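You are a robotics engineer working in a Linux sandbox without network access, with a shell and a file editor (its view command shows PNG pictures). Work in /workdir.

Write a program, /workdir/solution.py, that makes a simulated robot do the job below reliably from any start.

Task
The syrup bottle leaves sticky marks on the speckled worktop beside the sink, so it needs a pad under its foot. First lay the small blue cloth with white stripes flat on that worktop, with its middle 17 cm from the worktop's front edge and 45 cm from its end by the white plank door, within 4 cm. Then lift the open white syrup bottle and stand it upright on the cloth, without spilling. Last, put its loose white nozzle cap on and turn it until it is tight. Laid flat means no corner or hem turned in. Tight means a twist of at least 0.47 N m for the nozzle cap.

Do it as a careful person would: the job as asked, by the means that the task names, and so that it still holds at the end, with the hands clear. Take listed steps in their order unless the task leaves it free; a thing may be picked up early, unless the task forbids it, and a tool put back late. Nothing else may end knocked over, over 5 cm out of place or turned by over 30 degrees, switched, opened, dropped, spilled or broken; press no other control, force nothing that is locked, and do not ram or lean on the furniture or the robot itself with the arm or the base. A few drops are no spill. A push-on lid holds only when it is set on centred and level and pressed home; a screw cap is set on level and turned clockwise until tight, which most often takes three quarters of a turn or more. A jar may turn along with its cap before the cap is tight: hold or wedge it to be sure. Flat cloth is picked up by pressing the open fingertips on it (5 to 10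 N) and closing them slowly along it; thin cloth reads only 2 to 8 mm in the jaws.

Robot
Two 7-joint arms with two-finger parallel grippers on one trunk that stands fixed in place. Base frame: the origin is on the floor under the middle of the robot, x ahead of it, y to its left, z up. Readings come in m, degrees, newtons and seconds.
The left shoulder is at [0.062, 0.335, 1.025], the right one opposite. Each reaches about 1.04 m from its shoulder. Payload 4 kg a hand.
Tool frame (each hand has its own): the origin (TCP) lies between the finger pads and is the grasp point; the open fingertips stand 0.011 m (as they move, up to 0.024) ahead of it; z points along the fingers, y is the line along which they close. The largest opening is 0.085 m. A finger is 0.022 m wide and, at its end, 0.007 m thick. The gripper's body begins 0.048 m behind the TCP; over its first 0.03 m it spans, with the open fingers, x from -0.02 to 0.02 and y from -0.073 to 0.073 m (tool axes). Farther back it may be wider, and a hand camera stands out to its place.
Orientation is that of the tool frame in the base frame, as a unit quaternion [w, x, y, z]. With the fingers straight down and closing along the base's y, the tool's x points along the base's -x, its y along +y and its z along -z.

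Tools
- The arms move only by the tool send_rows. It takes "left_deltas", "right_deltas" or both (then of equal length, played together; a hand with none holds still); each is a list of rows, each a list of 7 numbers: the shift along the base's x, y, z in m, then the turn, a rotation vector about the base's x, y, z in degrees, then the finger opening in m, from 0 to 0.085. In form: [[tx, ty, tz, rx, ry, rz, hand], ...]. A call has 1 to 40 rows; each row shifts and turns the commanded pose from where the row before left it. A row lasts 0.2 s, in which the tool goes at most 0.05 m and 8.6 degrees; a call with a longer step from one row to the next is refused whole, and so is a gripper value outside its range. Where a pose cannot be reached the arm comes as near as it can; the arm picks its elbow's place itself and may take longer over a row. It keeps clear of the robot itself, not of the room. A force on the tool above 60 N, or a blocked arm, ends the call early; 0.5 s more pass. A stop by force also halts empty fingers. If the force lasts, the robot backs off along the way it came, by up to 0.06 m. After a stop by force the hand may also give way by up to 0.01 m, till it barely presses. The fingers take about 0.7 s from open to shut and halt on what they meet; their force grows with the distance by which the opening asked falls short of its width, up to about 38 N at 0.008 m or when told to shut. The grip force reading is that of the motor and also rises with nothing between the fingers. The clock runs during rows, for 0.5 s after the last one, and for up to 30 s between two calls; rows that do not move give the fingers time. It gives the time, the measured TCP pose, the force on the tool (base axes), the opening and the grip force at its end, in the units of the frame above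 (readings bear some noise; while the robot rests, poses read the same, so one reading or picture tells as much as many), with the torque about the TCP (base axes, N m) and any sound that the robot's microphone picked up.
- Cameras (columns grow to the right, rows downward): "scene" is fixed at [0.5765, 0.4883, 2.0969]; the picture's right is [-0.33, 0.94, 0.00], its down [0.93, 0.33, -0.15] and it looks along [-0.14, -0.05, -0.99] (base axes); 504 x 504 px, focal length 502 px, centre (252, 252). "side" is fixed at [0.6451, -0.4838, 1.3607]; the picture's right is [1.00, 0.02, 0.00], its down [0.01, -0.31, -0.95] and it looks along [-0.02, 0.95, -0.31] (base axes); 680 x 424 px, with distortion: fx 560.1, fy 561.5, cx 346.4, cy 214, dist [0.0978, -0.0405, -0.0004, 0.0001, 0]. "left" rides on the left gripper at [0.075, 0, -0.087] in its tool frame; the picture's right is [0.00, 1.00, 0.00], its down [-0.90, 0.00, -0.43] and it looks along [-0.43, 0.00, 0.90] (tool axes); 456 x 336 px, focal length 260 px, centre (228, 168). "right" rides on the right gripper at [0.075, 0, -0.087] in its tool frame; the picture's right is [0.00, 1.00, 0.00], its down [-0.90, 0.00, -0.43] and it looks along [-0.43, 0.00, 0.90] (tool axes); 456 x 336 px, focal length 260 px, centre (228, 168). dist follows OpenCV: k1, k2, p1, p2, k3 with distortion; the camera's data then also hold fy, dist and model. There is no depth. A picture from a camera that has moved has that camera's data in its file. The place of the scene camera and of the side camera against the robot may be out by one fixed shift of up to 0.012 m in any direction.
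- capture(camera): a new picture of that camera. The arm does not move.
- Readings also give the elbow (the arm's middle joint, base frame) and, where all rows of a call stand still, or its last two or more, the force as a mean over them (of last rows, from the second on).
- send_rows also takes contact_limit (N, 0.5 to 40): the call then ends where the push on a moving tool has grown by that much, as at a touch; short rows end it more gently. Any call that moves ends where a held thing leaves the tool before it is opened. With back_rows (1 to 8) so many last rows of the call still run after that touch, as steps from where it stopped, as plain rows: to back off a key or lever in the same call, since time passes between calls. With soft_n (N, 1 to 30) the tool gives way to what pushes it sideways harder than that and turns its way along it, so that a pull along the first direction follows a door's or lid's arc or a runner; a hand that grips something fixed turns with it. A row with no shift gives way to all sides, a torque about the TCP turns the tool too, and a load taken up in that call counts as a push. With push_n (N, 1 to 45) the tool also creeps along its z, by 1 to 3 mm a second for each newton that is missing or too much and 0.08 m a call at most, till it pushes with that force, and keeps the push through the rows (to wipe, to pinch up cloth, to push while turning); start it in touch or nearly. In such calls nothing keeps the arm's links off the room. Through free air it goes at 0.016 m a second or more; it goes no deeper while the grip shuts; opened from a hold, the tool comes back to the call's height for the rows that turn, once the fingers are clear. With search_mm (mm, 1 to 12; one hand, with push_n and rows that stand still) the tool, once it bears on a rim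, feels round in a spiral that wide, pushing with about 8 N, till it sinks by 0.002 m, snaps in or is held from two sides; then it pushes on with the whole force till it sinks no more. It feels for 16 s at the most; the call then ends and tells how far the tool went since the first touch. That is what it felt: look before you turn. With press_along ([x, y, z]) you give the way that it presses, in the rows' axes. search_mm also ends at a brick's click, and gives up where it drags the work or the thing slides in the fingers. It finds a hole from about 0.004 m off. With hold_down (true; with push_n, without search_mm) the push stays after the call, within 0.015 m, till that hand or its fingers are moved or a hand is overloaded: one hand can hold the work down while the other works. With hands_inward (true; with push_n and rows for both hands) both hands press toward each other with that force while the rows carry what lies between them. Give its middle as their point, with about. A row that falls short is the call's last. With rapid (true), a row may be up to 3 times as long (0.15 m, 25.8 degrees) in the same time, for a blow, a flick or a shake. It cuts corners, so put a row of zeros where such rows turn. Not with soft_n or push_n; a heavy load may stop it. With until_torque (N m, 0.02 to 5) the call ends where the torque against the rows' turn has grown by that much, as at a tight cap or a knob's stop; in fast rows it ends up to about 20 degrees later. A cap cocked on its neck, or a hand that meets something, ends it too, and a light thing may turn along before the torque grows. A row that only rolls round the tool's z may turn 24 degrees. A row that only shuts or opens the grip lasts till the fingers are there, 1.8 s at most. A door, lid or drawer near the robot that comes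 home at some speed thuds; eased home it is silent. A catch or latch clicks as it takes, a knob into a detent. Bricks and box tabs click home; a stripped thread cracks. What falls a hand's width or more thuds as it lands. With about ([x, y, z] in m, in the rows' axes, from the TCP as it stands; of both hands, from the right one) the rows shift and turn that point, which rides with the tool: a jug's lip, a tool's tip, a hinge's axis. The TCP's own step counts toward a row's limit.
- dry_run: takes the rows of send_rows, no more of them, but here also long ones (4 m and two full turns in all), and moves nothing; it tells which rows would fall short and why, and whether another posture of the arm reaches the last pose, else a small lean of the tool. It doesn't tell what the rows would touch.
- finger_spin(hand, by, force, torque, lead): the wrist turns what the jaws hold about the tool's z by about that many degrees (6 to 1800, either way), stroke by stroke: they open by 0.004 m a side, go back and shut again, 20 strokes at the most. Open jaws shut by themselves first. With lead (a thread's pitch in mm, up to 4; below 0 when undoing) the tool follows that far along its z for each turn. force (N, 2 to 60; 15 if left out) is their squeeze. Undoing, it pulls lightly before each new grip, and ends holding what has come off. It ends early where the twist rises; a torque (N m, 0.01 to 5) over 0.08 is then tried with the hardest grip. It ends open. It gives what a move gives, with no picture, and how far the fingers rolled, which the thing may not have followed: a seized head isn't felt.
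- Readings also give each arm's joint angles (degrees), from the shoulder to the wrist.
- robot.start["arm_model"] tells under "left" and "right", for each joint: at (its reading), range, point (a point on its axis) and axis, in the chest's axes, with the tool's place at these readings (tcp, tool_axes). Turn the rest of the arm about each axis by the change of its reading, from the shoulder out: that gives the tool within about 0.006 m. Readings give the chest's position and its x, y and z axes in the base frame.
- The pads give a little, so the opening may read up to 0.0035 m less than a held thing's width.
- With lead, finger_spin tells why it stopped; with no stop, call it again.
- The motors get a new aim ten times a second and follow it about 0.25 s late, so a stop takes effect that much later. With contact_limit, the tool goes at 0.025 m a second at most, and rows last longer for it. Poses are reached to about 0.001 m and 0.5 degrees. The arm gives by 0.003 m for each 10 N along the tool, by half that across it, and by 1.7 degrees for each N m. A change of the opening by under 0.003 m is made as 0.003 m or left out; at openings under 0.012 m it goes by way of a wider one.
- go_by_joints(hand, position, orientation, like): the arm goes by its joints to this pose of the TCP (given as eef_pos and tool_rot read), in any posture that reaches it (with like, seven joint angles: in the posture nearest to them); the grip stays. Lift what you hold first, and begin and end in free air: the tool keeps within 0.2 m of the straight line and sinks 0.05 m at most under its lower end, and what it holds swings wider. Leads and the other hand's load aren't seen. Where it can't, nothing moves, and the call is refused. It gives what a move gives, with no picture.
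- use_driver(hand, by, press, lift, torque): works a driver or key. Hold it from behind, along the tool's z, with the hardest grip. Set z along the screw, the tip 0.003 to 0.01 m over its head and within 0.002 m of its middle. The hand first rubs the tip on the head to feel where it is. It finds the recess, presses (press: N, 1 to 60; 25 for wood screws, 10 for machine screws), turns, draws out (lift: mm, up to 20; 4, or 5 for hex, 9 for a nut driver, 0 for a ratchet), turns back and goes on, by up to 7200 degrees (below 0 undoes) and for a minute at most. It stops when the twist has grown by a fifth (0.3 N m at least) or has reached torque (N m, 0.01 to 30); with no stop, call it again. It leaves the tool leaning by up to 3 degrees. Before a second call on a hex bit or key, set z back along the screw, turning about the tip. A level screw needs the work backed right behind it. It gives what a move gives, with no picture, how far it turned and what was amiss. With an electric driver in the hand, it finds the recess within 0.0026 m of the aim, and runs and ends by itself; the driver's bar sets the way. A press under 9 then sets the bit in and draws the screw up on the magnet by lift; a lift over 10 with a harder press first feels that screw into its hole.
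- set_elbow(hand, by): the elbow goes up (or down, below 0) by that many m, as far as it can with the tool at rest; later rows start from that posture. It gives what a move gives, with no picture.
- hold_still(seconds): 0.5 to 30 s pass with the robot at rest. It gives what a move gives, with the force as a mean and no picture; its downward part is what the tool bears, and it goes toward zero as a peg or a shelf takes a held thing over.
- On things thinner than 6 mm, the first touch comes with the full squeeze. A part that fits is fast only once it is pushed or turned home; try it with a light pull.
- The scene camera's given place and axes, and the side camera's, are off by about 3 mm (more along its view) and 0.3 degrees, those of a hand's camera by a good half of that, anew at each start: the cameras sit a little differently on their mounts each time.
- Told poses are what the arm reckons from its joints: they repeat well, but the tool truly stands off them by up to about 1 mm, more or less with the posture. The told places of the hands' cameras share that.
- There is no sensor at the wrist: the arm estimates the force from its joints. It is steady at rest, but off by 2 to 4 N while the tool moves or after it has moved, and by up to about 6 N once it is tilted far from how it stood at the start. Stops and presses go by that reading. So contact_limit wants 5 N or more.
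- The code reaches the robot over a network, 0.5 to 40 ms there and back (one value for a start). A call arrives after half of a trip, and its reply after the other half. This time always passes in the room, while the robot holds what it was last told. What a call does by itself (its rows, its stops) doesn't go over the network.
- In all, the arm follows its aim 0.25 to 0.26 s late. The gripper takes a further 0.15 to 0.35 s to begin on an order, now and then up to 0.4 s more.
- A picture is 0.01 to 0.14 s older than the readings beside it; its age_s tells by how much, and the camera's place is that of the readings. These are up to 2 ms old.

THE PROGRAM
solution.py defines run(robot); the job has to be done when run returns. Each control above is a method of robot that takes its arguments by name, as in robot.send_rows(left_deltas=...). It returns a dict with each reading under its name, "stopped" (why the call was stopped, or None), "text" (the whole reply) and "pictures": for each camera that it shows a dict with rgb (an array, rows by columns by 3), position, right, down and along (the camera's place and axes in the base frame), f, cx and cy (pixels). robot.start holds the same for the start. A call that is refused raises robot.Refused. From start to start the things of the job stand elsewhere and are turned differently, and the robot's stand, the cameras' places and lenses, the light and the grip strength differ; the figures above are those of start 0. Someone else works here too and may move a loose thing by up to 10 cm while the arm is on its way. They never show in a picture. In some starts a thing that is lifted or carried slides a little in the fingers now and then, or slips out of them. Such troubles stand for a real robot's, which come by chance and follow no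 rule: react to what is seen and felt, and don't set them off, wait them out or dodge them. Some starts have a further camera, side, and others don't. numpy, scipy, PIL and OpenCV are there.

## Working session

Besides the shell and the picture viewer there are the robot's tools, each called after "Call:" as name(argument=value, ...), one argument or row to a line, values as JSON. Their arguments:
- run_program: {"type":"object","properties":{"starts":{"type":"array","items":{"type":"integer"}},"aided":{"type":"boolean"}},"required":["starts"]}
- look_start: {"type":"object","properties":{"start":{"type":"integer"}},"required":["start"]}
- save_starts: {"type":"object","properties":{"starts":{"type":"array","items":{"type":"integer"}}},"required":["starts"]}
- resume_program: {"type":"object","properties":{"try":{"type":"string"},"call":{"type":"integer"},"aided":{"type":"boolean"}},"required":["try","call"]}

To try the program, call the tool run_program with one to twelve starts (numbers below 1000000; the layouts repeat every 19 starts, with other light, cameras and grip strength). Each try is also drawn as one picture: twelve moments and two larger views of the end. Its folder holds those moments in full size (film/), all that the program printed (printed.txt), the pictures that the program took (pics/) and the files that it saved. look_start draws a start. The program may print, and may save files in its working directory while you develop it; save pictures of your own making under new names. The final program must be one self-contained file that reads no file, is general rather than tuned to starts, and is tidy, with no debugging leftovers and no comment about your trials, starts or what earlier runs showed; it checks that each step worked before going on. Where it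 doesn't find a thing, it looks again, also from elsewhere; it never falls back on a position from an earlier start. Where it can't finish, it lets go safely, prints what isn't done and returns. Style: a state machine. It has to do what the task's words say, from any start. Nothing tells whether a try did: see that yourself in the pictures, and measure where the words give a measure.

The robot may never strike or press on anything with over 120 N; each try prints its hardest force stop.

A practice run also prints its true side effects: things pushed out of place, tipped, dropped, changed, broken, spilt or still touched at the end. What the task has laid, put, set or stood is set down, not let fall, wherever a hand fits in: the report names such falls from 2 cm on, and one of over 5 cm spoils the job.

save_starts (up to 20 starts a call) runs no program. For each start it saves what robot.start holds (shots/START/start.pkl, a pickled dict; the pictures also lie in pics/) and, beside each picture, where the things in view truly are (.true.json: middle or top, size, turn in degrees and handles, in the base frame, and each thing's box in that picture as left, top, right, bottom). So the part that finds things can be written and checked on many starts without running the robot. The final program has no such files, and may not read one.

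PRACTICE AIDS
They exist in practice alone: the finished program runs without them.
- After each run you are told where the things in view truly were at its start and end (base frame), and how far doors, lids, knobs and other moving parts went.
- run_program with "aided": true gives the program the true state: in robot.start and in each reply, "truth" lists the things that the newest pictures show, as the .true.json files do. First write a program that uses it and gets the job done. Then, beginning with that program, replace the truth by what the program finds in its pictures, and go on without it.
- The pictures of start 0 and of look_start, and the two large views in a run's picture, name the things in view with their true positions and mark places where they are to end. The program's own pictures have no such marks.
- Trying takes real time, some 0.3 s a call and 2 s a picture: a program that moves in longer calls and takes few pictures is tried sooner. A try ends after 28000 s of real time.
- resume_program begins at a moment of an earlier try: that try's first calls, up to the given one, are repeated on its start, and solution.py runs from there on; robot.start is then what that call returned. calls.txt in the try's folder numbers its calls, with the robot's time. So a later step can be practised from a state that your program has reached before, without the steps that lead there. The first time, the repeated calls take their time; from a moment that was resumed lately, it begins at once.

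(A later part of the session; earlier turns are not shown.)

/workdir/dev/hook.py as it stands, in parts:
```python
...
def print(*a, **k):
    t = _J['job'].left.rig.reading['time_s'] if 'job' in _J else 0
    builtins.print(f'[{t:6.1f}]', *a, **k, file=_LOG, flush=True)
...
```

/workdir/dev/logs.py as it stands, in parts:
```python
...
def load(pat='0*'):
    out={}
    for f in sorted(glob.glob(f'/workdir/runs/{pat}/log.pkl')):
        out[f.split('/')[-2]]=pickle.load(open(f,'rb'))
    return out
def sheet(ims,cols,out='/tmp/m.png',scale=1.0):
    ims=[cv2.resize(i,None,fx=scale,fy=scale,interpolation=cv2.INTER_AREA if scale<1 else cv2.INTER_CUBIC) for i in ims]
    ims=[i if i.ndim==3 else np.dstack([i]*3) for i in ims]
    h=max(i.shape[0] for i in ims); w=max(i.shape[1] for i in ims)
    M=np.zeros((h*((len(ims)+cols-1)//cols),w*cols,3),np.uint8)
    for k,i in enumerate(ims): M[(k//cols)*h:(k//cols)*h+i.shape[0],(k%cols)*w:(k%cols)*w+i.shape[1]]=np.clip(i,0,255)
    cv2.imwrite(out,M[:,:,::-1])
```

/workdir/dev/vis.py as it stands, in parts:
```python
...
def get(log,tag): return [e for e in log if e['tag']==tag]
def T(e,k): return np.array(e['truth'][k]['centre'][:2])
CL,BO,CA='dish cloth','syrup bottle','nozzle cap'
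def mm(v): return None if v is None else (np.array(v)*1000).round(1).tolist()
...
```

```bash
cd /workdir/dev && cat p5_job.py
```

```text
# ---------------------------------------------------------------- the job

class State(Enum):
    MEASURE_WORKTOP = auto()
    FIND_THINGS = auto()
    FEEL_WORKTOP = auto()
    CHOOSE_STEP = auto()
    SLIDE_CLOTH = auto()
    GRIP_BOTTLE = auto()
    CARRY_BOTTLE = auto()
    CHECK_BOTTLE = auto()
    GRIP_CAP = auto()
    SET_CAP_ON = auto()
    HOLD_BOTTLE = auto()
    SEAT_CAP = auto()
    TIGHTEN = auto()
    LET_GO = auto()
    FINAL_CHECK = auto()
    CLEAR_BOTTLE = auto()
    CLEAR_CAP = auto()
    STAND_CAP_UP = auto()
    TURN_TOPPLED_CAP = auto()
    UNDO_CAP = auto()
    RECOVER = auto()
    DONE = auto()


class Load(Enum):
    """What the left hand has closed on."""
    NOTHING = auto()
    BOTTLE = auto()
    UPRIGHT_CAP = auto()
    TOPPLED_CAP = auto()


class Job:
    """The state machine. Each state's method does its step, checks it and returns the next state."""

    MOST_VISITS = 16
    RIGHT_HAND_PARK = np.array([0.38, -0.15, 1.2])
    CARRYING_HEIGHT = 0.03
    HOLDING_TILT = 80
    # The TCP's height over the foot of the upright cap that it holds.
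    CAP_HANG = finger_reach(CAP_WIDTH) + 0.003
    # The hand's tilts before and after it tips a toppled cap upright.
    TIPPING_TILTS = (60, -38)

    def __init__(self, robot):
        rig = Rig(robot)
        self.left, self.right = Arm(rig, "left"), Arm(rig, "right")
        self.scene = Scene(self.left)
        self.load = Load.NOTHING
        self.slide = self.bottle_aside = self.right_park = None
        self.right_way_back = []
        self.rim_touch = None
        self.seating_tries = self.cap_turn = 0
        self.height_felt = self.camera_trued = False
        self.cloth_laid = self.bottle_stood = self.cap_tight = False

    def run(self):
        state, visits = State.MEASURE_WORKTOP, Counter()
        try:
            while state is not State.DONE:
                visits[state] += 1
                if visits[state] > self.MOST_VISITS:
                    raise GiveUp(f"{state.name} keeps coming round")
                try:
                    state = getattr(self, state.name.lower())()
                except Setback as setback:
                    print(f"{state.name}: {setback}")
                    state = State.RECOVER
        except GiveUp as reason:
            print(f"Giving up: {reason}")
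            try:
                self.free_hands()
            except (Setback, GiveUp) as trouble:
                print(f"While letting go: {trouble}")
        steps = {"laying the cloth": self.cloth_laid, "standing the bottle on it": self.bottle_stood,
                 "tightening the cap": self.cap_tight}
        missing = [step for step, done in steps.items() if not done]
        print("Not done: " + ", ".join(missing) if missing else "The job is done.")

    @property
    def floor(self):
        return self.scene.floor

    # ---- taking stock

    def measure_worktop(self):
        self.right.move(self.RIGHT_HAND_PARK)
        self.right_park = (self.right.position, self.right.axes, self.right.joints)
        self.scene.measure_worktop()
        return State.FIND_THINGS

    def find_things(self):
        self.scene.locate_bottle()
        if self.scene.bottle.capped:
            return State.HOLD_BOTTLE
        self.cap_turn, self.cap_tight = 0, False
        self.scene.locate_cap()
        return State.CHOOSE_STEP if self.height_felt else State.FEEL_WORKTOP

    def feel_worktop(self):
        """Touch the worktop, since the grips need its height more exactly than the pictures give it."""
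        arm, scene = self.left, self.scene
        poses = ((fingertips_at(place, self.floor, 0, 0, AJAR), arm.outward(place), 0)
                 for place in scene.places_near(scene.goal)
                 if distance(place, scene.cap.middle) > 0.1 and distance(place, scene.bottle.middle) > 0.12)
        contact, heading, _ = first((pose for pose in poses if scene.has_room(*pose)), "free spot on the worktop")
        arm.travel(contact + [0, 0, 0.03], heading, 0, AJAR)
        if not arm.feel_down(contact[2] - 0.02, 0.0) or arm.position[2] > contact[2] + 0.02:
            raise Setback("the fingertips did not meet the worktop")
        height = self.floor + arm.position[2] - contact[2]
        scene.set_worktop(find_worktop(scene.overview, height) or scene.worktop)
        scene.worktop.height, self.height_felt = height, True
        arm.let_go()
        return State.CHOOSE_STEP

    def check_cloth(self):
        scene = self.scene
        scene.locate_cloth()
        self.cloth_laid = scene.cloth.flat and scene.cloth_is_in_place()
        self.bottle_stood = scene.bottle_is_on_cloth()

    def choose_step(self):
        """Go on with the first step that is still open, or with what is in its way."""
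        scene = self.scene
        self.bottle_aside = None
        self.check_cloth()
        if scene.cap.lying is not None:
            return State.STAND_CAP_UP
        if not scene.cloth_is_in_place():
            return self.choose_slide()
        if not self.cloth_laid:
            raise GiveUp("the cloth does not lie flat")
        if self.bottle_stood:
            return State.CHECK_BOTTLE
        return State.CLEAR_CAP if scene.cap_is_in_the_way(scene.cap.middle) else State.GRIP_BOTTLE

    def choose_slide(self):
        scene, in_the_way = self.scene, State.CLEAR_BOTTLE
        for self.slide in scene.slides():
            ground = swept(cloth_points(scene.cloth), self.slide.shift)
            if gap_to_place(ground, scene.cap.middle) > CAP_RADIUS + CLEARANCE:
                return State.SLIDE_CLOTH
            in_the_way = State.CLEAR_CAP
        return in_the_way

    # ---- the cloth

    def slide_cloth(self):
        """Draw the cloth along the worktop under two fingertips, which keeps it flat."""
        arm, scene = self.left, self.scene
        touch, shift, heading, tilt = self.slide
        contact = fingertips_at(touch, self.floor + CLOTH_THICKNESS, heading, tilt, AJAR)
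        for height in (0.09, 0.02):
            arm.travel(contact + [0, 0, height], heading, tilt, AJAR)
            if not shows_cloth(arm.look(), scene.cloth, self.floor):
                raise Setback("the cloth is no longer where it was")
        if not arm.feel_down(contact[2], 0.008) or arm.position[2] > contact[2] + 0.008:
            raise Setback("the fingertips did not meet the cloth")
        press = {"push_n": 4, "press_along": [0, 0, -1]}
        arm.stay(3, **press)
        count = min(int(np.linalg.norm(shift) / 0.009) + 1, Arm.ROWS_A_CALL)
        stopped = arm.send([[*(shift / count), 0, 0, 0, 0, AJAR]] * count, **press)
        arm.rise(contact[2] + 0.03, step=0.01)
        if stopped:
            raise Setback(f"the slide was stopped: {stopped}")
        scene.cloth = scene.cloth._replace(middle=scene.cloth.middle + shift)
        arm.let_go()
        return State.CHOOSE_STEP

    # ---- the bottle

    def neck_grip(self, xy, heading, tilt):
        """Where the TCP stands when the fingertips hold the neck just above the shoulder."""
        return fingertips_at(xy, self.floor + BOTTLE_HEIGHT - NECK_LENGTH - 0.0035, heading, tilt, 2 * NECK_RADIUS)

    def bottle_turn(self):
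        """The turn that points the bottle's long axis at the right shoulder once it is on the cloth."""
        if self.bottle_aside is not None:
            return 0.0
        return wrapped(self.right.outward(self.scene.cloth.middle) - self.scene.bottle.yaw, 180)

    def neck_poses(self):
        arm, scene = self.left, self.scene
        outward, turn = arm.outward(scene.bottle.middle), self.bottle_turn()
        for tilt in (30, 40, 50):
            for heading in (outward - turn / 2, outward - turn / 4, outward, outward + 30):
                grip = self.neck_grip(scene.bottle.middle, heading, tilt)
                if (arm.reaches(grip + [0, 0, 0.05], heading, tilt)
                        and scene.worktop.gap_to_walls(hand_points(grip, heading, tilt)) > 0):
                    yield grip, heading, tilt

    def grip_bottle(self):
        arm, scene = self.left, self.scene
        expected = scene.bottle.middle
        scene.locate_bottle()
        if distance(scene.bottle.middle, expected) > 0.02:
            return State.CHOOSE_STEP
        grip, heading, tilt = first(self.neck_poses(), "way to the bottle's neck")
        arm.travel(grip + [0, 0, 0.05], heading, tilt, AJAR)
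        for position in (grip + [0, 0, 0.02], grip):
            mouth = fit_mouth(arm.look(), scene.bottle.middle, self.floor + BOTTLE_HEIGHT, 0.02)
            if mouth is None or distance(mouth, scene.bottle.middle) > 0.008:
                raise Setback("the bottle is no longer where it was")
            arm.move(position, heading, tilt, step=0.008)
        if not arm.close_on(2 * NECK_RADIUS - 0.0005):
            raise Setback("the fingers did not close on the neck")
        self.load = Load.BOTTLE
        return State.CARRY_BOTTLE

    def carry_bottle(self):
        """Lift the bottle, carry it upright and low, and stand it down."""
        arm, scene = self.left, self.scene
        target = scene.cloth.middle if self.bottle_aside is None else self.bottle_aside
        heading, tilt, _ = arm.angles
        turn, lift = self.bottle_turn(), [0, 0, self.CARRYING_HEIGHT]
        self.bottle_stood = False
        arm.move(arm.position + lift, step=0.01, gently=True)
        arm.move(self.neck_grip(target, heading + turn, tilt) + lift, heading + turn, tilt, step=0.018, gently=True)
        scene.bottle = Bottle(target, scene.bottle.yaw + turn)
        self.stand_bottle()
        return State.CHECK_BOTTLE if self.bottle_aside is None else State.FIND_THINGS

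    def stand_bottle(self):
        arm = self.left
        arm.feel_down(self.neck_grip(arm.position, 0, arm.angles[1])[2] + CLOTH_THICKNESS, 0.008)
        self.load = Load.NOTHING
        arm.let_go()

    def holding_heading(self):
        """The way the bottle's long axis points, away from the right shoulder."""
        outward = self.right.outward(self.scene.bottle.middle)
        return outward + wrapped(self.scene.bottle.yaw - outward, 180)

    def check_bottle(self):
        scene = self.scene
        scene.locate_bottle()
        self.check_cloth()
        if not (self.cloth_laid and self.bottle_stood):
            return State.CHOOSE_STEP
        if abs(self.holding_heading() - self.right.outward(scene.bottle.middle)) > 15:
            return State.GRIP_BOTTLE
        if not self.camera_trued:
            scene.true_camera()
            self.camera_trued = True
        return State.GRIP_CAP

    # ---- the cap

    def close_on_cap(self, grip, heading, tilt, load):
        arm = self.left
        arm.travel(grip + [0, 0, 0.06], heading, tilt, AJAR)
        for position in (grip + [0, 0, 0.02], grip):
            if not shows_cap(arm.look(), self.scene.cap, self.floor):
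                raise Setback("the cap is no longer where it was")
            arm.move(position, heading, tilt, step=0.005, contact_limit=3 * Arm.TOUCH)
        if not arm.close_on(CAP_WIDTH):
            raise Setback("the fingers did not close on the cap")
        self.load = load

    def take_upright_cap(self):
        """Grip the standing cap by its skirt from straight above; tells whether there was room for that."""
        arm, scene = self.left, self.scene
        scene.locate_cap()
        if scene.cap.lying is not None:
            raise Setback("the cap has toppled")
        grip = at(scene.cap.middle, self.floor + self.CAP_HANG)
        headings = (arm.outward(grip) + turn for turn in (0, -30, 30, -60, 60, -90, 90, -120, 120))
        poses = ((grip, heading, arm.tilt_to_reach(grip, heading, 0)) for heading in headings)
        _, heading, tilt = next((pose for pose in poses if scene.has_room(*pose)), (None, None, None))
        if heading is None:
            return False
        if scene.has_room(*scene.pose_to_look_down(grip, 0.19, heading)):
            view = scene.look_down(grip, 0.19, heading).hide(scene.bottle, self.floor)
            cap = fit_standing_cap(view, scene.cap.middle, self.floor, 0.008)
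            if cap is None:
                raise Setback("the cap is no longer where it was")
            scene.cap = cap
        self.close_on_cap(at(scene.cap.middle, grip[2]), heading, tilt, Load.UPRIGHT_CAP)
        return True

    def put_cap_down(self, position, heading, tilt):
        arm = self.left
        arm.travel(position + [0, 0, 0.03], heading, tilt)
        arm.feel_down(position[2], 0.008)
        self.scene.cap, self.load = Cap(position[:2]), Load.NOTHING
        arm.let_go()

    def put_cap_aside(self):
        arm, scene = self.left, self.scene
        poses = ((at(place, self.floor + self.CAP_HANG), arm.outward(place), arm.angles[1])
                 for place in scene.places_for_cap())
        self.put_cap_down(*first((pose for pose in poses if scene.has_room(*pose)), "free place for the cap"))

    def grip_cap(self):
        if not self.take_upright_cap():
            return State.CLEAR_BOTTLE
        if abs(self.left.angles[1]) > 3:
            self.put_cap_aside()
            return State.FIND_THINGS
        self.seating_tries = 0
        return State.SET_CAP_ON

    def rim_height(self):
        """The TCP's height when the held cap stands on the rim of the neck."""
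        return self.floor + CLOTH_THICKNESS + BOTTLE_HEIGHT + self.CAP_HANG

    def set_cap_on(self):
        """Lower the cap level onto the neck, till it is over it or rests on its rim."""
        arm, scene = self.left, self.scene
        heading = arm.outward(scene.bottle.middle) - 20
        scene.cap_may_be_on = True
        scene.locate_bottle(heading)
        self.bottle_stood = scene.bottle_is_on_cloth()
        if not self.bottle_stood:
            raise Setback("the bottle has left the cloth")
        above = at(scene.bottle.middle, self.rim_height() + 0.025)
        arm.travel(above, heading)
        arm.settle(above, heading)
        if not arm.feel_down(self.rim_height(), SEATING_DEPTH + 0.005) or not arm.grips(CAP_WIDTH):
            raise Setback("the cap did not meet the neck")
        # A cap that has slid down in the fingers meets the neck early, never late.
        early = arm.position[2] - self.rim_height()
        if early > 0.007:
            raise Setback("the cap has slid too far in the fingers")
        self.rim_touch = arm.position[2] if early > -0.003 else None
        return State.SEAT_CAP if self.right_way_back else State.HOLD_BOTTLE

    def hold_bottle(self):
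        """Take the bottle by its flat sides with the right hand, coming along its long axis."""
        arm, heading = self.right, self.holding_heading()
        axes = attitude(heading, self.HOLDING_TILT)
        grip = at(self.scene.bottle.middle, self.floor + 0.06) - 0.008 * axes[:, 2]
        before = grip - 0.09 * axes[:, 2]
        clear = before + [0, 0, 0.07]
        # Elbow up and the wrist bent back, with all joints well inside their ranges.
        arm.move_by_joints(clear, axes, [arm.outward(grip), 45, 0, 95, 0, -40, 0])
        self.right_way_back = [before, clear]
        arm.move(before, heading, self.HOLDING_TILT, step=0.02)
        arm.move(grip, heading, self.HOLDING_TILT, step=0.012)
        if not arm.close_on(2 * BOTTLE_HALF_AXES[1] - 0.003):
            raise Setback("the right hand did not close on the bottle")
        return State.SEAT_CAP if self.load is Load.UPRIGHT_CAP else State.TIGHTEN

    def seat_cap(self):
        """Where the cap rests on the rim, feel round with it till it sinks over the neck."""
        arm = self.left

        def on_rim():
            return self.rim_touch is not None and self.rim_touch - arm.position[2] < 0.7 * SEATING_DEPTH

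        if on_rim():
            arm.feel_down(self.rim_touch, SEATING_DEPTH + 0.005)
        if on_rim():
            arm.stay(5, push_n=6, search_mm=5)
        if not arm.grips(CAP_WIDTH):
            raise Setback("the cap has slipped out")
        if on_rim():
            self.seating_tries += 1
            if self.seating_tries > 1:
                raise Setback("the cap does not go over the neck")
            return State.SET_CAP_ON
        self.scene.bottle = self.scene.bottle._replace(middle=arm.position[:2], capped=True)
        return State.TIGHTEN

    def grip_seated_cap(self):
        arm, scene = self.left, self.scene
        scene.expect_cap_on()
        self.load = Load.NOTHING
        arm.set_opening(CAP_WIDTH + 0.012)
        sunk = SEATING_DEPTH + min(self.cap_turn / 360, 1) * THREAD_PITCH_MM / 1000
        arm.travel(at(scene.bottle.middle, self.rim_height() - sunk), arm.outward(scene.bottle.middle) - 20)
        if not arm.close_on(CAP_WIDTH):
            raise Setback("the fingers did not close on the cap")

    def feel_twist(self):
        """Turn the cap on in small steps; returns the highest twist that both hands felt."""
        arm = self.left
        if not arm.close_on(CAP_WIDTH):
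            raise Setback("the fingers lost the cap")
        arm.stay(3)
        at_rest, highest = arm.twist - self.right.twist, 0.0
        for _ in range(12):
            arm.send([[0, 0, 0, 0, 0, -1.5, SHUT]] + 2 * [[0, 0, 0, 0, 0, 0, SHUT]])
            highest = max(highest, (arm.twist - self.right.twist - at_rest) / 2)
            if highest > 1.35 * TIGHT_TWIST:
                break
        return highest

    def tighten(self):
        self.grip_seated_cap()
        self.left.stay(3, push_n=5)
        self.cap_turn += self.left.spin(720, force=20, torque=1.3 * TIGHT_TWIST, lead=THREAD_PITCH_MM)
        twist = self.feel_twist()
        turns_freely = twist < TIGHT_TWIST / 2
        missed_thread = turns_freely and self.cap_turn > 700
        cocked = not turns_freely and self.cap_turn < 150
        if missed_thread or cocked:
            return State.UNDO_CAP
        self.cap_tight = twist > 1.1 * TIGHT_TWIST
        return State.LET_GO if self.cap_tight else State.TIGHTEN

    # ---- the end

    def free_right_hand(self):
        if self.right_way_back:
            self.right.set_opening(WIDE_OPEN)
        while self.right_way_back:
            self.right.move(self.right_way_back[0], step=0.015)
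            self.right_way_back.pop(0)
        if self.right_park and distance(self.right.position, self.right_park[0]) > 0.05:
            self.right.move_by_joints(*self.right_park)

    def let_go(self):
        self.left.let_go()
        self.free_right_hand()
        return State.FINAL_CHECK

    def final_check(self):
        self.scene.locate_bottle()
        if not self.scene.bottle.capped:
            return State.FIND_THINGS
        self.check_cloth()
        return State.DONE

    # ---- putting things right

    def clear_bottle(self):
        self.bottle_aside = first(self.scene.places_for_bottle(), "free place for the bottle")
        return State.GRIP_BOTTLE

    def clear_cap(self):
        if not self.take_upright_cap():
            return State.CLEAR_BOTTLE
        self.put_cap_aside()
        return State.FIND_THINGS

    def skirt_grip(self, xy, heading, tilt):
        """The pose in which the pads, near their tips, hold the skirt of a toppled cap."""
        skirt = at(xy, self.floor + TOPPLED_SKIRT_HEIGHT + CLOTH_THICKNESS)
        return skirt - 0.009 * attitude(heading, tilt)[:, 2], heading, tilt

    def can_tip_up(self, xy, lying):
        pose = self.skirt_grip(xy, lying, self.TIPPING_TILTS[0])
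        return abs(wrapped(lying - self.left.outward(xy), 360)) < 45 and self.scene.has_room(*pose)

    def stand_cap_up(self):
        """Take the toppled cap aslant from its nozzle's side, and tip the hand back till the cap stands."""
        arm, scene = self.left, self.scene
        if not self.can_tip_up(*scene.cap):
            return State.TURN_TOPPLED_CAP
        before, after = self.TIPPING_TILTS
        poses = (self.skirt_grip(place, arm.outward(place) + turn, after)
                 for place in scene.places_for_cap() for turn in (0, -45, -90))
        standing = first((pose for pose in poses if scene.has_room(pose[0] + [0, 0, 0.03], *pose[1:])
                          and scene.has_room(*pose)), "room to stand the cap up")
        self.close_on_cap(*self.skirt_grip(*scene.cap, before), Load.TOPPLED_CAP)
        arm.rise()
        arm.move(arm.position, arm.angles[0], 20)
        self.put_cap_down(*standing)
        return State.FIND_THINGS

    def turn_toppled_cap(self):
        """Lay the toppled cap down where it can be tipped up, its nozzle towards the shoulder."""
        arm, scene = self.left, self.scene
        middle, lying = scene.cap
        flips = sorted((0, 180), key=lambda flip: abs(wrapped(lying + flip - arm.outward(middle), 360)))
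        for flip, tilt in ((flip, tilt) for tilt in (0, 15, 30) for flip in flips):
            if scene.has_room(*self.skirt_grip(middle, lying + flip, tilt)):
                break
        else:
            return State.CLEAR_BOTTLE
        ways = ((place, arm.outward(place) + turn) for place in scene.places_for_cap() for turn in (-30, 30))
        poses = (self.skirt_grip(place, way + flip, tilt) for place, way in ways
                 if all(self.can_tip_up(place + slack * unit(way), way) for slack in (-0.02, 0.02)))
        laid = first((pose for pose in poses if scene.has_room(*pose)), "room to turn the cap")
        self.close_on_cap(*self.skirt_grip(middle, lying + flip, tilt), Load.TOPPLED_CAP)
        self.put_cap_down(*laid)
        return State.FIND_THINGS

    def undo_cap(self):
        """Take off a cap that has not found its thread, so that it can be set on afresh."""
        arm = self.left
        arm.spin(-min(self.cap_turn, 360) - 90, force=40, lead=-THREAD_PITCH_MM)
        self.cap_turn = 0
        if not arm.grips(CAP_WIDTH):
            self.grip_seated_cap()
        arm.move(arm.position + [0, 0, 2 * SEATING_DEPTH], step=0.004, contact_limit=3 * Arm.TOUCH)
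        self.load = Load.UPRIGHT_CAP
        self.scene.bottle = self.scene.bottle._replace(capped=False)
        return State.RECOVER

    def free_hands(self):
        """Stand down what the left hand holds, and take both hands clear."""
        arm = self.left
        if self.load is Load.BOTTLE and arm.opening > NECK_RADIUS:
            self.stand_bottle()
        elif self.load in (Load.UPRIGHT_CAP, Load.TOPPLED_CAP) and arm.opening > CAP_RADIUS:
            arm.rise()
            self.free_right_hand()
            self.put_cap_aside()
        elif arm.opening < WIDE_OPEN - 0.005:
            arm.let_go()
        self.load = Load.NOTHING
        self.free_right_hand()

    def recover(self):
        self.free_hands()
        return State.FIND_THINGS if self.scene.worktop else State.MEASURE_WORKTOP


def run(robot):
    Job(robot).run()
```

```bash
cd /workdir/dev && cat hook.py && cat brief.sh && cat logs.py && cat vis.py && cat t8.py && cat moved.py
```

```text
# ======== development hook
import builtins, pickle, time, traceback
_LOG = open('log.txt', 'w')
_DATA = []
_J = {}
def print(*a, **k):
    t = _J['job'].left.rig.reading['time_s'] if 'job' in _J else 0
    builtins.print(f'[{t:6.1f}]', *a, **k, file=_LOG, flush=True)
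np.set_printoptions(precision=4, suppress=True, linewidth=200)
def _truth(rep):
    for x in rep.get('truth') or []:
        if x['name'] in ('dish cloth', 'syrup bottle', 'nozzle cap', 'left counter worktop'):
            _J.setdefault('truth', {})[x['name']] = x
def _look(self):
    rep = self.rig.robot.capture(camera=self.side); _truth(rep)
    pic = rep['pictures'][self.side]
    _DATA.append(dict(tag=_J.get('state'), cam=self.side, pic=pic, truth=dict(_J.get('truth', {})), err=self.mount_error.copy(),
                      state={k: v for k, v in self.rig.reading.items() if k not in ('pictures', 'truth', 'text', 'arm_model')}))
    tr = _J.get('truth')
    if tr: print('   look', len(_DATA) - 1, {k.split()[-1]: (v['centre'], v.get('yaw'), v.get('tilt')) for k, v in tr.items() if 'centre' in v})
    return View(pic, self.position, self.axes, self.opening, self.mount_error)
Arm.look = _look
_call = Rig.call
def _logcall(self, control, **kw):
    rep = _call(self, control, **kw)
    ex = [k[:110] for k in rep['text'].split('\n') if not k.startswith(('left_', 'right_', 'chest', 'time', 'left joints allow', 'right joints allow')) and 'changed by as much' not in k]
    if ex: print('   !', control, ex)
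    return rep
Rig.call = _logcall
_fd = Arm.feel_down
def _feel(self, expected, beyond):
    r = _fd(self, expected, beyond); print('   touch', r, round((self.position[2] - expected) * 1000, 1)); return r
Arm.feel_down = _feel
_ft = Job.feel_twist
def _twist(self):
    t0 = self.left.rig.reading['time_s']; r = _ft(self); print('   twist', round(r, 2), 'in', round(self.left.rig.reading['time_s'] - t0)); return r
Job.feel_twist = _twist
def _short(x):
    return None if x is None else [np.round(v, 4).tolist() if isinstance(v, np.ndarray) else (round(v) if isinstance(v, float) else v) for v in x]
def _wrap(name):
    f = getattr(Job, name)
    def g(self):
        _J['state'] = name; s = self.scene
        print(name.upper(), '| look#', len(_DATA), 'cloth', _short(s.cloth), 'bottle', _short(s.bottle), 'cap', _short(s.cap), 'floor', s.worktop and round(s.floor, 4), 'w', self.left.opening)
        return f(self)
    setattr(Job, name, g)
for _s in State:
    if _s is not State.DONE: _wrap(_s.name.lower())
def run(robot):
    _truth(robot.start)
    job = _J['job'] = Job(robot)
    try: job.run(); print('goal', job.scene.goal, 'err', job.left.mount_error)
    except Exception: print(traceback.format_exc()); raise
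    finally: pickle.dump(_DATA, open('log.pkl', 'wb'))
#!/bin/bash
for d in /workdir/runs/$1; do echo "== $(basename $d)"; grep -v '   look ' $d/log.txt | sed 's/ | look#.*//; s/\[ *[0-9.]*\] *//; s/the commanded pose.*//; s/stopped in row//; s/the left tool went since the first touch/went/; s/stopped: the twist at the wrist rose to the torque asked for/rose/; s/MEASURE_WORKTOP/MEAS/;s/FIND_THINGS/FIND/;s/FEEL_WORKTOP/FEEL/;s/CHOOSE_STEP/CH/;s/_BOTTLE/_B/;s/touch True/t/;s/! finger_spin//;s/! send_rows//;s/fingers rolled: //;s/strokes: //' | tr -d "'" | cut -c1-${2:-130} | tr '\n' ';'; echo; done
import pickle,glob,numpy as np,cv2
def load(pat='0*'):
    out={}
    for f in sorted(glob.glob(f'/workdir/runs/{pat}/log.pkl')):
        out[f.split('/')[-2]]=pickle.load(open(f,'rb'))
    return out
def sheet(ims,cols,out='/tmp/m.png',scale=1.0):
    ims=[cv2.resize(i,None,fx=scale,fy=scale,interpolation=cv2.INTER_AREA if scale<1 else cv2.INTER_CUBIC) for i in ims]
    ims=[i if i.ndim==3 else np.dstack([i]*3) for i in ims]
    h=max(i.shape[0] for i in ims); w=max(i.shape[1] for i in ims)
    M=np.zeros((h*((len(ims)+cols-1)//cols),w*cols,3),np.uint8)
    for k,i in enumerate(ims): M[(k//cols)*h:(k//cols)*h+i.shape[0],(k%cols)*w:(k%cols)*w+i.shape[1]]=np.clip(i,0,255)
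    cv2.imwrite(out,M[:,:,::-1])
exec(open('/workdir/dev/p1_head.py').read()+open('/workdir/dev/p2_vision.py').read())
from logs import *
np.set_printoptions(precision=1,suppress=True,linewidth=170)
def mk(e):
    s=e['state']; h=e['cam']; w,x,y,z=s[h+'_tool_rot']
    return View(e['pic'],np.array(s[h+'_eef_pos']),Rotation.from_quat([x,y,z,w]).as_matrix(),s[h+'_gripper_width'],np.zeros(3))
def get(log,tag): return [e for e in log if e['tag']==tag]
def T(e,k): return np.array(e['truth'][k]['centre'][:2])
CL,BO,CA='dish cloth','syrup bottle','nozzle cap'
def mm(v): return None if v is None else (np.array(v)*1000).round(1).tolist()
def truetop(log):
    t=log[0]['truth']['left counter worktop']['top']; return Worktop(np.array([t[0]-0.298,t[1]+0.348]),0,0.91)
def mk2(e):
    s=e['state']; h=e['cam']; w,x,y,z=s[h+'_tool_rot']; M=Rotation.from_quat([x,y,z,w]).as_matrix()
    return View(e['pic'],np.array(s[h+'_eef_pos']),M,s[h+'_gripper_width'],e.get('err',np.zeros(3)))
def marked(e,v,p,z):
    im=np.asarray(e['pic']['rgb']).copy()
    if p is not None: cv2.circle(im,tuple(int(a) for a in v.project(at(p,z))),4,(0,255,0),1)
    return im
from vis import *
L=load('016*')
ims=[]
for k,l in L.items():
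    g=get(l,'grip_cap')[:4]
    for e in g[1:]:
        v=mk2(e); c=T(e,CA)
        print(k,round(e['state']['left_eef_pos'][2]-0.91,3),round(float(v.sample(v.plastic, Grid(c, 0.01, 0.001).xy, 0.93).mean()),2),fit_standing_cap(v,c,0.91,0.008))
    for e in g[2:4]:
        v=mk2(e); ims+=[e['pic']['rgb'],v.plastic*255]
sheet(ims,4,scale=0.8)
import sys
from vis import *
L=load(sys.argv[1])
own={CL:('slide_cloth',),BO:('grip_bottle','carry_bottle'),CA:('grip_cap','clear_cap','hold_bottle','seat_cap')}
for k,l in L.items():
    out=[]
    for a,b,i in zip(l,l[1:],range(1,999)):
        for n in (CL,BO,CA):
            if n in a['truth'] and n in b['truth']:
                d=distance(T(a,n),T(b,n))
                if d>0.008 and (a['tag'] not in own[n] or a['tag']==b['tag']) and not (n==CA and a['tag'] in('hold_bottle','seat_cap')): out.append((i,a['tag'],b['tag'],n,round(d,3)))
    print(k,out)
```

```bash
cd /workdir/runs && ls | tail -8; cat 016_start108/log.txt | cut -c1-260 | tail -70; ls 016_start108; sed -n 1,400p 016_start108/calls.txt | tail -90 | cut -c1-200
```

```text
015_start102
015_start104
015_start106
015_start109
015_start110
016_start104
016_start107
016_start108
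[ 212.3]    look 58 {'cloth': ([0.497, 0.421, 0.911], None, None), 'bottle': ([0.496, 0.421, 0.984], -117.0, 0), 'cap': ([0.48, 0.26, 0.94], 90.0, 0)}
[ 213.1]    look 59 {'cloth': ([0.497, 0.421, 0.911], None, None), 'bottle': ([0.496, 0.421, 0.984], -117.0, 0), 'cap': ([0.48, 0.26, 0.94], 90.0, 0)}
[ 213.1] GRIP_CAP | look# 60 cloth [[0.4961, 0.4201], 88, True, True] bottle [[0.4954, 0.4202], 62, False] cap [[0.4789, 0.26], None] floor 0.9099 w 0.0852
[ 216.8]    look 60 {'cloth': ([0.497, 0.421, 0.911], None, None), 'bottle': ([0.496, 0.421, 0.984], -117.0, 0), 'cap': ([0.48, 0.26, 0.94], 90.0, 0)}
[ 218.3]    look 61 {'cloth': ([0.497, 0.421, 0.911], None, None), 'bottle': ([0.496, 0.421, 0.984], -117.0, 0), 'cap': ([0.48, 0.26, 0.94], 90.0, 0)}
[ 222.8]    look 62 {'cloth': ([0.497, 0.421, 0.911], None, None), 'bottle': ([0.496, 0.421, 0.984], -117.0, 0), 'cap': ([0.48, 0.26, 0.94], 90.0, 0)}
[ 225.1]    look 63 {'cloth': ([0.497, 0.421, 0.911], None, None), 'bottle': ([0.496, 0.421, 0.984], -117.0, 0), 'cap': ([0.48, 0.26, 0.94], 90.0, 0)}
[ 225.1] GRIP_CAP: the cap is no longer where it was
[ 225.1] RECOVER | look# 64 cloth [[0.4961, 0.4201], 88, True, True] bottle [[0.4954, 0.4202], 62, False] cap [[0.4792, 0.26], None] floor 0.9099 w 0.0604
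[ 229.3] FIND_THINGS | look# 64 cloth [[0.4961, 0.4201], 88, True, True] bottle [[0.4954, 0.4202], 62, False] cap [[0.4792, 0.26], None] floor 0.9099 w 0.0852
[ 230.9]    look 64 {'cloth': ([0.497, 0.421, 0.911], None, None), 'bottle': ([0.496, 0.421, 0.984], -117.0, 0), 'cap': ([0.48, 0.26, 0.94], 90.0, 0)}
[ 234.5]    look 65 {'cloth': ([0.497, 0.421, 0.911], None, None), 'bottle': ([0.496, 0.421, 0.984], -117.0, 0), 'cap': ([0.48, 0.26, 0.94], 90.0, 0)}
[ 234.5] CHOOSE_STEP | look# 66 cloth [[0.4961, 0.4201], 88, True, True] bottle [[0.495, 0.4204], 63, False] cap [[0.4785, 0.2602], None] floor 0.9099 w 0.0852
[ 237.5]    look 66 {'cloth': ([0.497, 0.421, 0.911], None, None), 'bottle': ([0.496, 0.421, 0.984], -117.0, 0), 'cap': ([0.48, 0.26, 0.94], 90.0, 0)}
[ 237.5] CHECK_BOTTLE | look# 67 cloth [[0.4965, 0.4202], 90, True, True] bottle [[0.495, 0.4204], 63, False] cap [[0.4785, 0.2602], None] floor 0.9099 w 0.0852
[ 239.0]    look 67 {'cloth': ([0.497, 0.421, 0.911], None, None), 'bottle': ([0.496, 0.421, 0.984], -117.0, 0), 'cap': ([0.48, 0.26, 0.94], 90.0, 0)}
[ 239.8]    look 68 {'cloth': ([0.497, 0.421, 0.911], None, None), 'bottle': ([0.496, 0.421, 0.984], -117.0, 0), 'cap': ([0.48, 0.26, 0.94], 90.0, 0)}
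[ 239.8] GRIP_CAP | look# 69 cloth [[0.4955, 0.4201], 87, True, True] bottle [[0.4952, 0.4202], 63, False] cap [[0.4785, 0.2602], None] floor 0.9099 w 0.0852
[ 242.1]    look 69 {'cloth': ([0.497, 0.421, 0.911], None, None), 'bottle': ([0.496, 0.421, 0.984], -117.0, 0), 'cap': ([0.48, 0.26, 0.94], 90.0, 0)}
[ 243.4]    look 70 {'cloth': ([0.497, 0.421, 0.911], None, None), 'bottle': ([0.496, 0.421, 0.984], -117.0, 0), 'cap': ([0.48, 0.26, 0.94], 90.0, 0)}
[ 248.8]    look 71 {'cloth': ([0.497, 0.421, 0.911], None, None), 'bottle': ([0.496, 0.421, 0.984], -117.0, 0), 'cap': ([0.48, 0.26, 0.94], 90.0, 0)}
[ 250.9]    look 72 {'cloth': ([0.497, 0.421, 0.911], None, None), 'bottle': ([0.496, 0.421, 0.984], -117.0, 0), 'cap': ([0.48, 0.26, 0.94], 90.0, 0)}
[ 250.9] GRIP_CAP: the cap is no longer where it was
[ 250.9] RECOVER | look# 73 cloth [[0.4955, 0.4201], 87, True, True] bottle [[0.4952, 0.4202], 63, False] cap [[0.4787, 0.26], None] floor 0.9099 w 0.0604
[ 256.1] FIND_THINGS | look# 73 cloth [[0.4955, 0.4201], 87, True, True] bottle [[0.4952, 0.4202], 63, False] cap [[0.4787, 0.26], None] floor 0.9099 w 0.0852
[ 257.8]    look 73 {'cloth': ([0.497, 0.421, 0.911], None, None), 'bottle': ([0.496, 0.421, 0.984], -117.0, 0), 'cap': ([0.48, 0.26, 0.94], 90.0, 0)}
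[ 260.1]    look 74 {'cloth': ([0.497, 0.421, 0.911], None, None), 'bottle': ([0.496, 0.421, 0.984], -117.0, 0), 'cap': ([0.48, 0.26, 0.94], 90.0, 0)}
[ 260.1] CHOOSE_STEP | look# 75 cloth [[0.4955, 0.4201], 87, True, True] bottle [[0.4952, 0.4204], 63, False] cap [[0.4787, 0.26], None] floor 0.9099 w 0.0852
[ 263.1]    look 75 {'cloth': ([0.497, 0.421, 0.911], None, None), 'bottle': ([0.496, 0.421, 0.984], -117.0, 0), 'cap': ([0.48, 0.26, 0.94], 90.0, 0)}
[ 263.1] CHECK_BOTTLE | look# 76 cloth [[0.4965, 0.4202], 0, True, True] bottle [[0.4952, 0.4204], 63, False] cap [[0.4787, 0.26], None] floor 0.9099 w 0.0852
[ 264.6]    look 76 {'cloth': ([0.497, 0.421, 0.911], None, None), 'bottle': ([0.496, 0.421, 0.984], -117.0, 0), 'cap': ([0.48, 0.26, 0.94], 90.0, 0)}
[ 265.4]    look 77 {'cloth': ([0.497, 0.421, 0.911], None, None), 'bottle': ([0.496, 0.421, 0.984], -117.0, 0), 'cap': ([0.48, 0.26, 0.94], 90.0, 0)}
[ 265.4] GRIP_CAP | look# 78 cloth [[0.4957, 0.4202], 89, True, True] bottle [[0.4954, 0.4204], 62, False] cap [[0.4787, 0.26], None] floor 0.9099 w 0.0852
[ 267.7]    look 78 {'cloth': ([0.497, 0.421, 0.911], None, None), 'bottle': ([0.496, 0.421, 0.984], -117.0, 0), 'cap': ([0.48, 0.26, 0.94], 90.0, 0)}
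[ 269.2]    look 79 {'cloth': ([0.497, 0.421, 0.911], None, None), 'bottle': ([0.496, 0.421, 0.984], -117.0, 0), 'cap': ([0.48, 0.26, 0.94], 90.0, 0)}
[ 273.6]    look 80 {'cloth': ([0.497, 0.421, 0.911], None, None), 'bottle': ([0.496, 0.421, 0.984], -117.0, 0), 'cap': ([0.48, 0.26, 0.94], 90.0, 0)}
[ 275.8]    look 81 {'cloth': ([0.497, 0.421, 0.911], None, None), 'bottle': ([0.496, 0.421, 0.984], -117.0, 0), 'cap': ([0.48, 0.26, 0.94], 90.0, 0)}
[ 280.9] SET_CAP_ON | look# 82 cloth [[0.4957, 0.4202], 89, True, True] bottle [[0.4954, 0.4204], 62, False] cap [[0.4792, 0.2603], None] floor 0.9099 w 0.034
[ 285.1]    look 82 {'cloth': ([0.497, 0.421, 0.911], None, None), 'bottle': ([0.496, 0.421, 0.984], -117.0, 0), 'cap': ([0.439, 0.431, 1.136], 93.0, 12)}
[ 292.0]    touch False -18.2
[ 292.0] SET_CAP_ON: the cap did not meet the neck
[ 292.0] RECOVER | look# 83 cloth [[0.4957, 0.4202], 89, True, True] bottle [[0.495, 0.4204], 62, False] cap [[0.4792, 0.2603], None] floor 0.9099 w 0.0337
[ 298.9]    touch True -2.9
[ 304.0] FIND_THINGS | look# 83 cloth [[0.4957, 0.4202], 89, True, True] bottle [[0.495, 0.4204], 62, False] cap [[0.475, 0.2566], None] floor 0.9099 w 0.0852
[ 305.5]    look 83 {'cloth': ([0.497, 0.421, 0.911], None, None), 'bottle': ([0.496, 0.421, 0.984], -117.0, 0), 'cap': ([0.477, 0.256, 0.94], 91.0, 0)}
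[ 307.8]    look 84 {'cloth': ([0.497, 0.421, 0.911], None, None), 'bottle': ([0.496, 0.421, 0.984], -117.0, 0), 'cap': ([0.477, 0.256, 0.94], 91.0, 0)}
[ 307.8] CHOOSE_STEP | look# 85 cloth [[0.4957, 0.4202], 89, True, True] bottle [[0.4956, 0.4204], 63, False] cap [[0.476, 0.2566], None] floor 0.9099 w 0.0852
[ 310.8]    look 85 {'cloth': ([0.497, 0.421, 0.911], None, None), 'bottle': ([0.496, 0.421, 0.984], -117.0, 0), 'cap': ([0.477, 0.256, 0.94], 91.0, 0)}
[ 310.8] CHECK_BOTTLE | look# 86 cloth [[0.4956, 0.4202], 88, True, True] bottle [[0.4956, 0.4204], 63, False] cap [[0.476, 0.2566], None] floor 0.9099 w 0.0852
[ 312.3]    look 86 {'cloth': ([0.497, 0.421, 0.911], None, None), 'bottle': ([0.496, 0.421, 0.984], -117.0, 0), 'cap': ([0.477, 0.256, 0.94], 91.0, 0)}
[ 313.2]    look 87 {'cloth': ([0.497, 0.421, 0.911], None, None), 'bottle': ([0.496, 0.421, 0.984], -117.0, 0), 'cap': ([0.477, 0.256, 0.94], 91.0, 0)}
[ 313.2] GRIP_CAP | look# 88 cloth [[0.4958, 0.4202], 90, True, True] bottle [[0.4954, 0.4204], 63, False] cap [[0.476, 0.2566], None] floor 0.9099 w 0.0852
[ 316.9]    look 88 {'cloth': ([0.497, 0.421, 0.911], None, None), 'bottle': ([0.496, 0.421, 0.984], -117.0, 0), 'cap': ([0.477, 0.256, 0.94], 91.0, 0)}
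[ 318.6]    look 89 {'cloth': ([0.497, 0.421, 0.911], None, None), 'bottle': ([0.496, 0.421, 0.984], -117.0, 0), 'cap': ([0.477, 0.256, 0.94], 91.0, 0)}
[ 323.3]    look 90 {'cloth': ([0.497, 0.421, 0.911], None, None), 'bottle': ([0.496, 0.421, 0.984], -117.0, 0), 'cap': ([0.477, 0.256, 0.94], 91.0, 0)}
[ 325.5]    look 91 {'cloth': ([0.497, 0.421, 0.911], None, None), 'bottle': ([0.496, 0.421, 0.984], -117.0, 0), 'cap': ([0.477, 0.256, 0.94], 91.0, 0)}
[ 329.9] SET_CAP_ON | look# 92 cloth [[0.4958, 0.4202], 90, True, True] bottle [[0.4954, 0.4204], 63, False] cap [[0.4765, 0.2567], None] floor 0.9099 w 0.0337
[ 334.7]    look 92 {'cloth': ([0.497, 0.421, 0.911], None, None), 'bottle': ([0.496, 0.421, 0.984], -117.0, 0), 'cap': ([0.442, 0.429, 1.128], 92.0, 12)}
[ 341.8]    touch True -16.3
[ 341.8] HOLD_BOTTLE | look# 93 cloth [[0.4958, 0.4202], 90, True, True] bottle [[0.4954, 0.4206], 64, False] cap [[0.4765, 0.2567], None] floor 0.9099 w 0.0337
[ 358.2] SEAT_CAP | look# 93 cloth [[0.4958, 0.4202], 90, True, True] bottle [[0.4954, 0.4206], 64, False] cap [[0.4765, 0.2567], None] floor 0.9099 w 0.0337
[ 358.2] TIGHTEN | look# 93 cloth [[0.4958, 0.4202], 90, True, True] bottle [[0.4948, 0.421], 64, True] cap [[0.4765, 0.2567], None] floor 0.9099 w 0.0337
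[ 396.4]    ! finger_spin ['fingers rolled: 332.0', 'strokes: 4', 'stopped: the twist at the wrist rose to the torque asked for']
[ 403.4]    twist 0.69 in 7
[ 403.4] LET_GO | look# 93 cloth [[0.4958, 0.4202], 90, True, True] bottle [[0.4948, 0.421], 64, True] cap [[0.4765, 0.2567], None] floor 0.9099 w 0.0343
[ 420.2] FINAL_CHECK | look# 93 cloth [[0.4958, 0.4202], 90, True, True] bottle [[0.4948, 0.421], 64, True] cap [[0.4765, 0.2567], None] floor 0.9099 w 0.0852
[ 425.5]    look 93 {'cloth': ([0.497, 0.421, 0.911], None, None), 'bottle': ([0.495, 0.419, 0.984], -125.0, 0), 'cap': ([0.495, 0.42, 1.07], 94.0, 0)}
[ 426.4]    look 94 {'cloth': ([0.497, 0.421, 0.911], None, None), 'bottle': ([0.495, 0.419, 0.984], -125.0, 0), 'cap': ([0.495, 0.42, 1.07], 94.0, 0)}
[ 426.4] The job is done.
[ 426.4] goal [0.497 0.421] err [-0.0004  0.      0.    ]
calls.txt
film
film.png
log.pkl
log.txt
pics
printed.txt
solution.py
242 265.4 s capture
243 267.0 s send_rows
244 267.7 s send_rows
245 267.7 s capture
246 269.2 s send_rows
247 269.2 s capture
248 271.2 s send_rows
249 272.3 s send_rows
250 273.6 s send_rows
251 273.6 s capture
252 275.8 s send_rows
253 275.8 s capture
254 277.4 s send_rows
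255 279.3 s send_rows
256 280.9 s send_rows
257 283.6 s send_rows
258 285.1 s send_rows
259 285.1 s capture
260 287.1 s send_rows
261 287.8 s send_rows
262 289.3 s send_rows
263 292.0 s send_rows
264 293.4 s send_rows
265 294.9 s send_rows
266 296.2 s send_rows
267 298.9 s send_rows
268 300.3 s send_rows
269 302.9 s send_rows
270 304.0 s send_rows
271 305.5 s send_rows
272 305.6 s capture
273 307.1 s send_rows
274 307.8 s send_rows
275 307.8 s capture
276 308.7 s send_rows
277 310.8 s send_rows
278 310.8 s capture
279 312.3 s send_rows
280 312.4 s capture
281 313.2 s send_rows
282 313.3 s capture
283 315.4 s send_rows
284 316.9 s send_rows
285 316.9 s capture
286 318.6 s send_rows
287 318.6 s capture
288 320.6 s send_rows
289 322.0 s send_rows
290 323.3 s send_rows
291 323.3 s capture
292 325.5 s send_rows
293 325.5 s capture
294 327.0 s send_rows
295 329.0 s send_rows
296 329.9 s send_rows
297 332.4 s send_rows
298 334.7 s send_rows
299 334.7 s capture
300 336.3 s send_rows
301 337.4 s send_rows
302 338.1 s send_rows
303 338.8 s send_rows
304 341.8 s send_rows
305 351.0 s go_by_joints
306 352.4 s send_rows
307 354.5 s send_rows
308 356.6 s send_rows
309 358.2 s send_rows
310 359.3 s send_rows
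311 360.1 s send_rows
312 361.5 s send_rows
313 362.8 s send_rows
314 363.9 s send_rows
315 396.4 s finger_spin
316 398.4 s send_rows
317 400.0 s send_rows
318 401.1 s send_rows
319 402.2 s send_rows
320 403.4 s send_rows
321 404.5 s send_rows
322 405.8 s send_rows
323 407.0 s send_rows
324 408.3 s send_rows
325 410.2 s send_rows
326 411.7 s send_rows
327 420.2 s go_by_joints
328 425.5 s send_rows
329 425.6 s capture
330 426.4 s send_rows
331 426.5 s capture
```

```bash
cd /workdir/dev && cat > t9.py <<'EOF'
from vis import *
L=load('0*')
ims=[]
for k,l in L.items():
    for i,e in enumerate(l):
        s=e['state']
        if e['cam']!='left' or CA not in e['truth']: continue
        c=np.array(e['truth'][CA]['centre'])
        w,x,y,z=s['left_tool_rot']; M=Rotation.from_quat([x,y,z,w]).as_matrix()
        loc=M.T@(c-np.array(s['left_eef_pos']))
        if abs(s['left_gripper_width']-0.034)<0.003 and np.linalg.norm(loc)<0.04:
            print(k,i,e['tag'],mm(loc),e['truth'][CA].get('tilt'),s['left_gripper_width'])
            if k.startswith('016'): ims.append(e['pic']['rgb'])
sheet(ims,2,scale=1.5)
EOF
python3 t9.py | tail -70
```

```text
011_start102 16 grip_cap [-1.4, 0.3, -2.6] 0 0.034
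011_start102 17 hold_bottle [-1.4, 0.6, -2.4] 11 0.034
011_start102 18 seat_cap [-1.0, 0.5, -3.0] 12 0.034
011_start102 19 seat_cap [-1.6, 0.2, -2.7] 0 0.034
011_start103 18 grip_cap [0.4, 0.5, -3.3] 0 0.034
011_start103 19 hold_bottle [0.9, 0.0, -5.1] 12 0.0336
011_start103 20 seat_cap [-0.0, -0.3, -6.0] 12 0.0336
011_start103 21 seat_cap [-0.1, -0.4, -5.8] 0 0.0336
011_start105 16 grip_cap [-1.8, -0.2, -3.0] 0 0.0339
011_start105 17 hold_bottle [-2.0, 0.1, -10.6] 12 0.0336
011_start105 18 seat_cap [-2.6, 0.4, -10.9] 13 0.0336
011_start105 19 seat_cap [-2.5, -0.3, -10.9] 1 0.0336
011_start106 16 grip_cap [0.2, -0.0, -2.3] 0 0.0339
011_start106 17 hold_bottle [0.1, 0.1, -2.8] 12 0.0339
011_start106 18 seat_cap [0.3, -0.2, -2.2] 12 0.0339
011_start106 19 seat_cap [0.5, -0.0, -2.1] 0 0.0339
011_start107 20 grip_cap [-2.0, -0.7, -4.3] 0 0.0335
011_start107 21 hold_bottle [-2.3, -0.1, -8.1] 14 0.0335
011_start107 22 seat_cap [-1.9, -0.7, -8.3] 14 0.0335
011_start107 23 seat_cap [-2.2, -0.1, -8.1] 2 0.0335
011_start108 29 grip_cap [-0.4, -0.1, -2.7] 0 0.034
011_start108 30 hold_bottle [0.4, -0.5, -3.2] 12 0.034
011_start108 31 seat_cap [-0.1, -0.3, -3.2] 12 0.034
011_start108 32 seat_cap [-0.6, -0.4, -2.7] 1 0.034
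011_start109 16 grip_cap [-0.9, 0.6, -4.2] 0 0.034
011_start109 17 hold_bottle [-0.6, 0.8, -3.3] 12 0.034
011_start109 18 seat_cap [-1.1, 1.0, -3.6] 11 0.034
011_start109 19 seat_cap [-1.0, 0.4, -3.7] 1 0.034
011_start110 16 grip_cap [-0.3, 0.3, -3.7] 0 0.0344
011_start110 17 hold_bottle [-0.5, 0.2, -3.5] 11 0.0344
011_start110 18 seat_cap [0.3, -0.4, -3.3] 12 0.0344
011_start110 19 seat_cap [0.4, -0.0, -4.0] 0 0.0344
011_start111 16 grip_cap [-0.4, 0.4, -2.6] 0 0.0338
011_start111 17 hold_bottle [-0.4, 0.3, -5.6] 12 0.0338
011_start111 18 seat_cap [-0.2, 0.2, -5.6] 12 0.0338
011_start111 19 seat_cap [-0.8, 0.4, -5.9] 0 0.0338
014_start108 8 assess [-0.7, 0.1, -3.8] 0 0.0337
014_start108 9 assess [-0.8, -0.1, 6.9] 0 0.034
014_start108 10 assess [-0.8, -0.7, 6.4] 0 0.034
014_start108 11 assess [-1.7, -0.4, 6.2] 0 0.034
014_start108 12 assess [-0.9, 0.1, 7.0] 0 0.034
014_start108 15 assess [-0.0, -0.6, -3.8] 0 0.0337
014_start108 16 assess [-1.0, -0.1, -3.7] 0 0.0337
014_start108 17 assess [-0.4, 0.2, -3.7] 0 0.0337
014_start108 18 assess [-0.6, -0.6, -3.6] 0 0.0337
014_start108 19 assess [-0.6, -0.4, -7.0] 0 0.0337
014_start108 22 assess [-0.9, -0.2, -3.1] 0 0.0337
014_start108 23 assess [-1.1, 0.2, -3.4] 0 0.034
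014_start108 24 assess [-1.3, -0.4, -3.6] 0 0.034
014_start108 25 assess [-1.3, -0.2, -3.2] 0 0.034
014_start108 26 assess [-0.5, -0.2, -2.8] 0 0.034
014_start108 29 assess [-0.4, 0.1, -3.3] 0 0.034
014_start108 30 assess [-1.0, -0.2, -3.3] 0 0.034
014_start108 31 assess [-0.4, -0.4, -3.4] 0 0.034
014_start108 32 assess [-0.9, 0.3, -5.2] 0 0.0337
014_start108 33 assess [-0.8, 0.2, -5.4] 0 0.0337
014_start108 36 assess [-0.5, -0.1, -3.8] 0 0.0337
014_start108 37 assess [-0.4, -0.3, -4.6] 0 0.0337
014_start108 38 assess [-0.3, -0.2, -4.4] 0 0.0337
014_start108 39 assess [-0.9, 0.3, -4.5] 0 0.0337
014_start108 40 assess [-0.4, 0.2, 6.6] 0 0.034
015_start100 8 assess [-0.6, -1.1, -3.3] 0 0.0339
015_start102 8 assess [-0.0, 0.8, -3.4] 0 0.034
015_start104 8 assess [-1.5, 0.3, -3.8] 0 0.034
015_start106 8 assess [-1.8, 0.3, -3.5] 0 0.0339
015_start109 8 assess [-2.3, -0.2, -3.1] 0 0.034
015_start110 8 assess [-1.1, 0.7, -3.5] 0 0.0344
016_start107 115 set_cap_on [0.3, 0.5, -3.3] 12 0.0335
016_start108 82 set_cap_on [0.6, -0.8, -11.0] 12 0.0337
016_start108 92 set_cap_on [1.6, -0.5, -4.4] 12 0.0337
```

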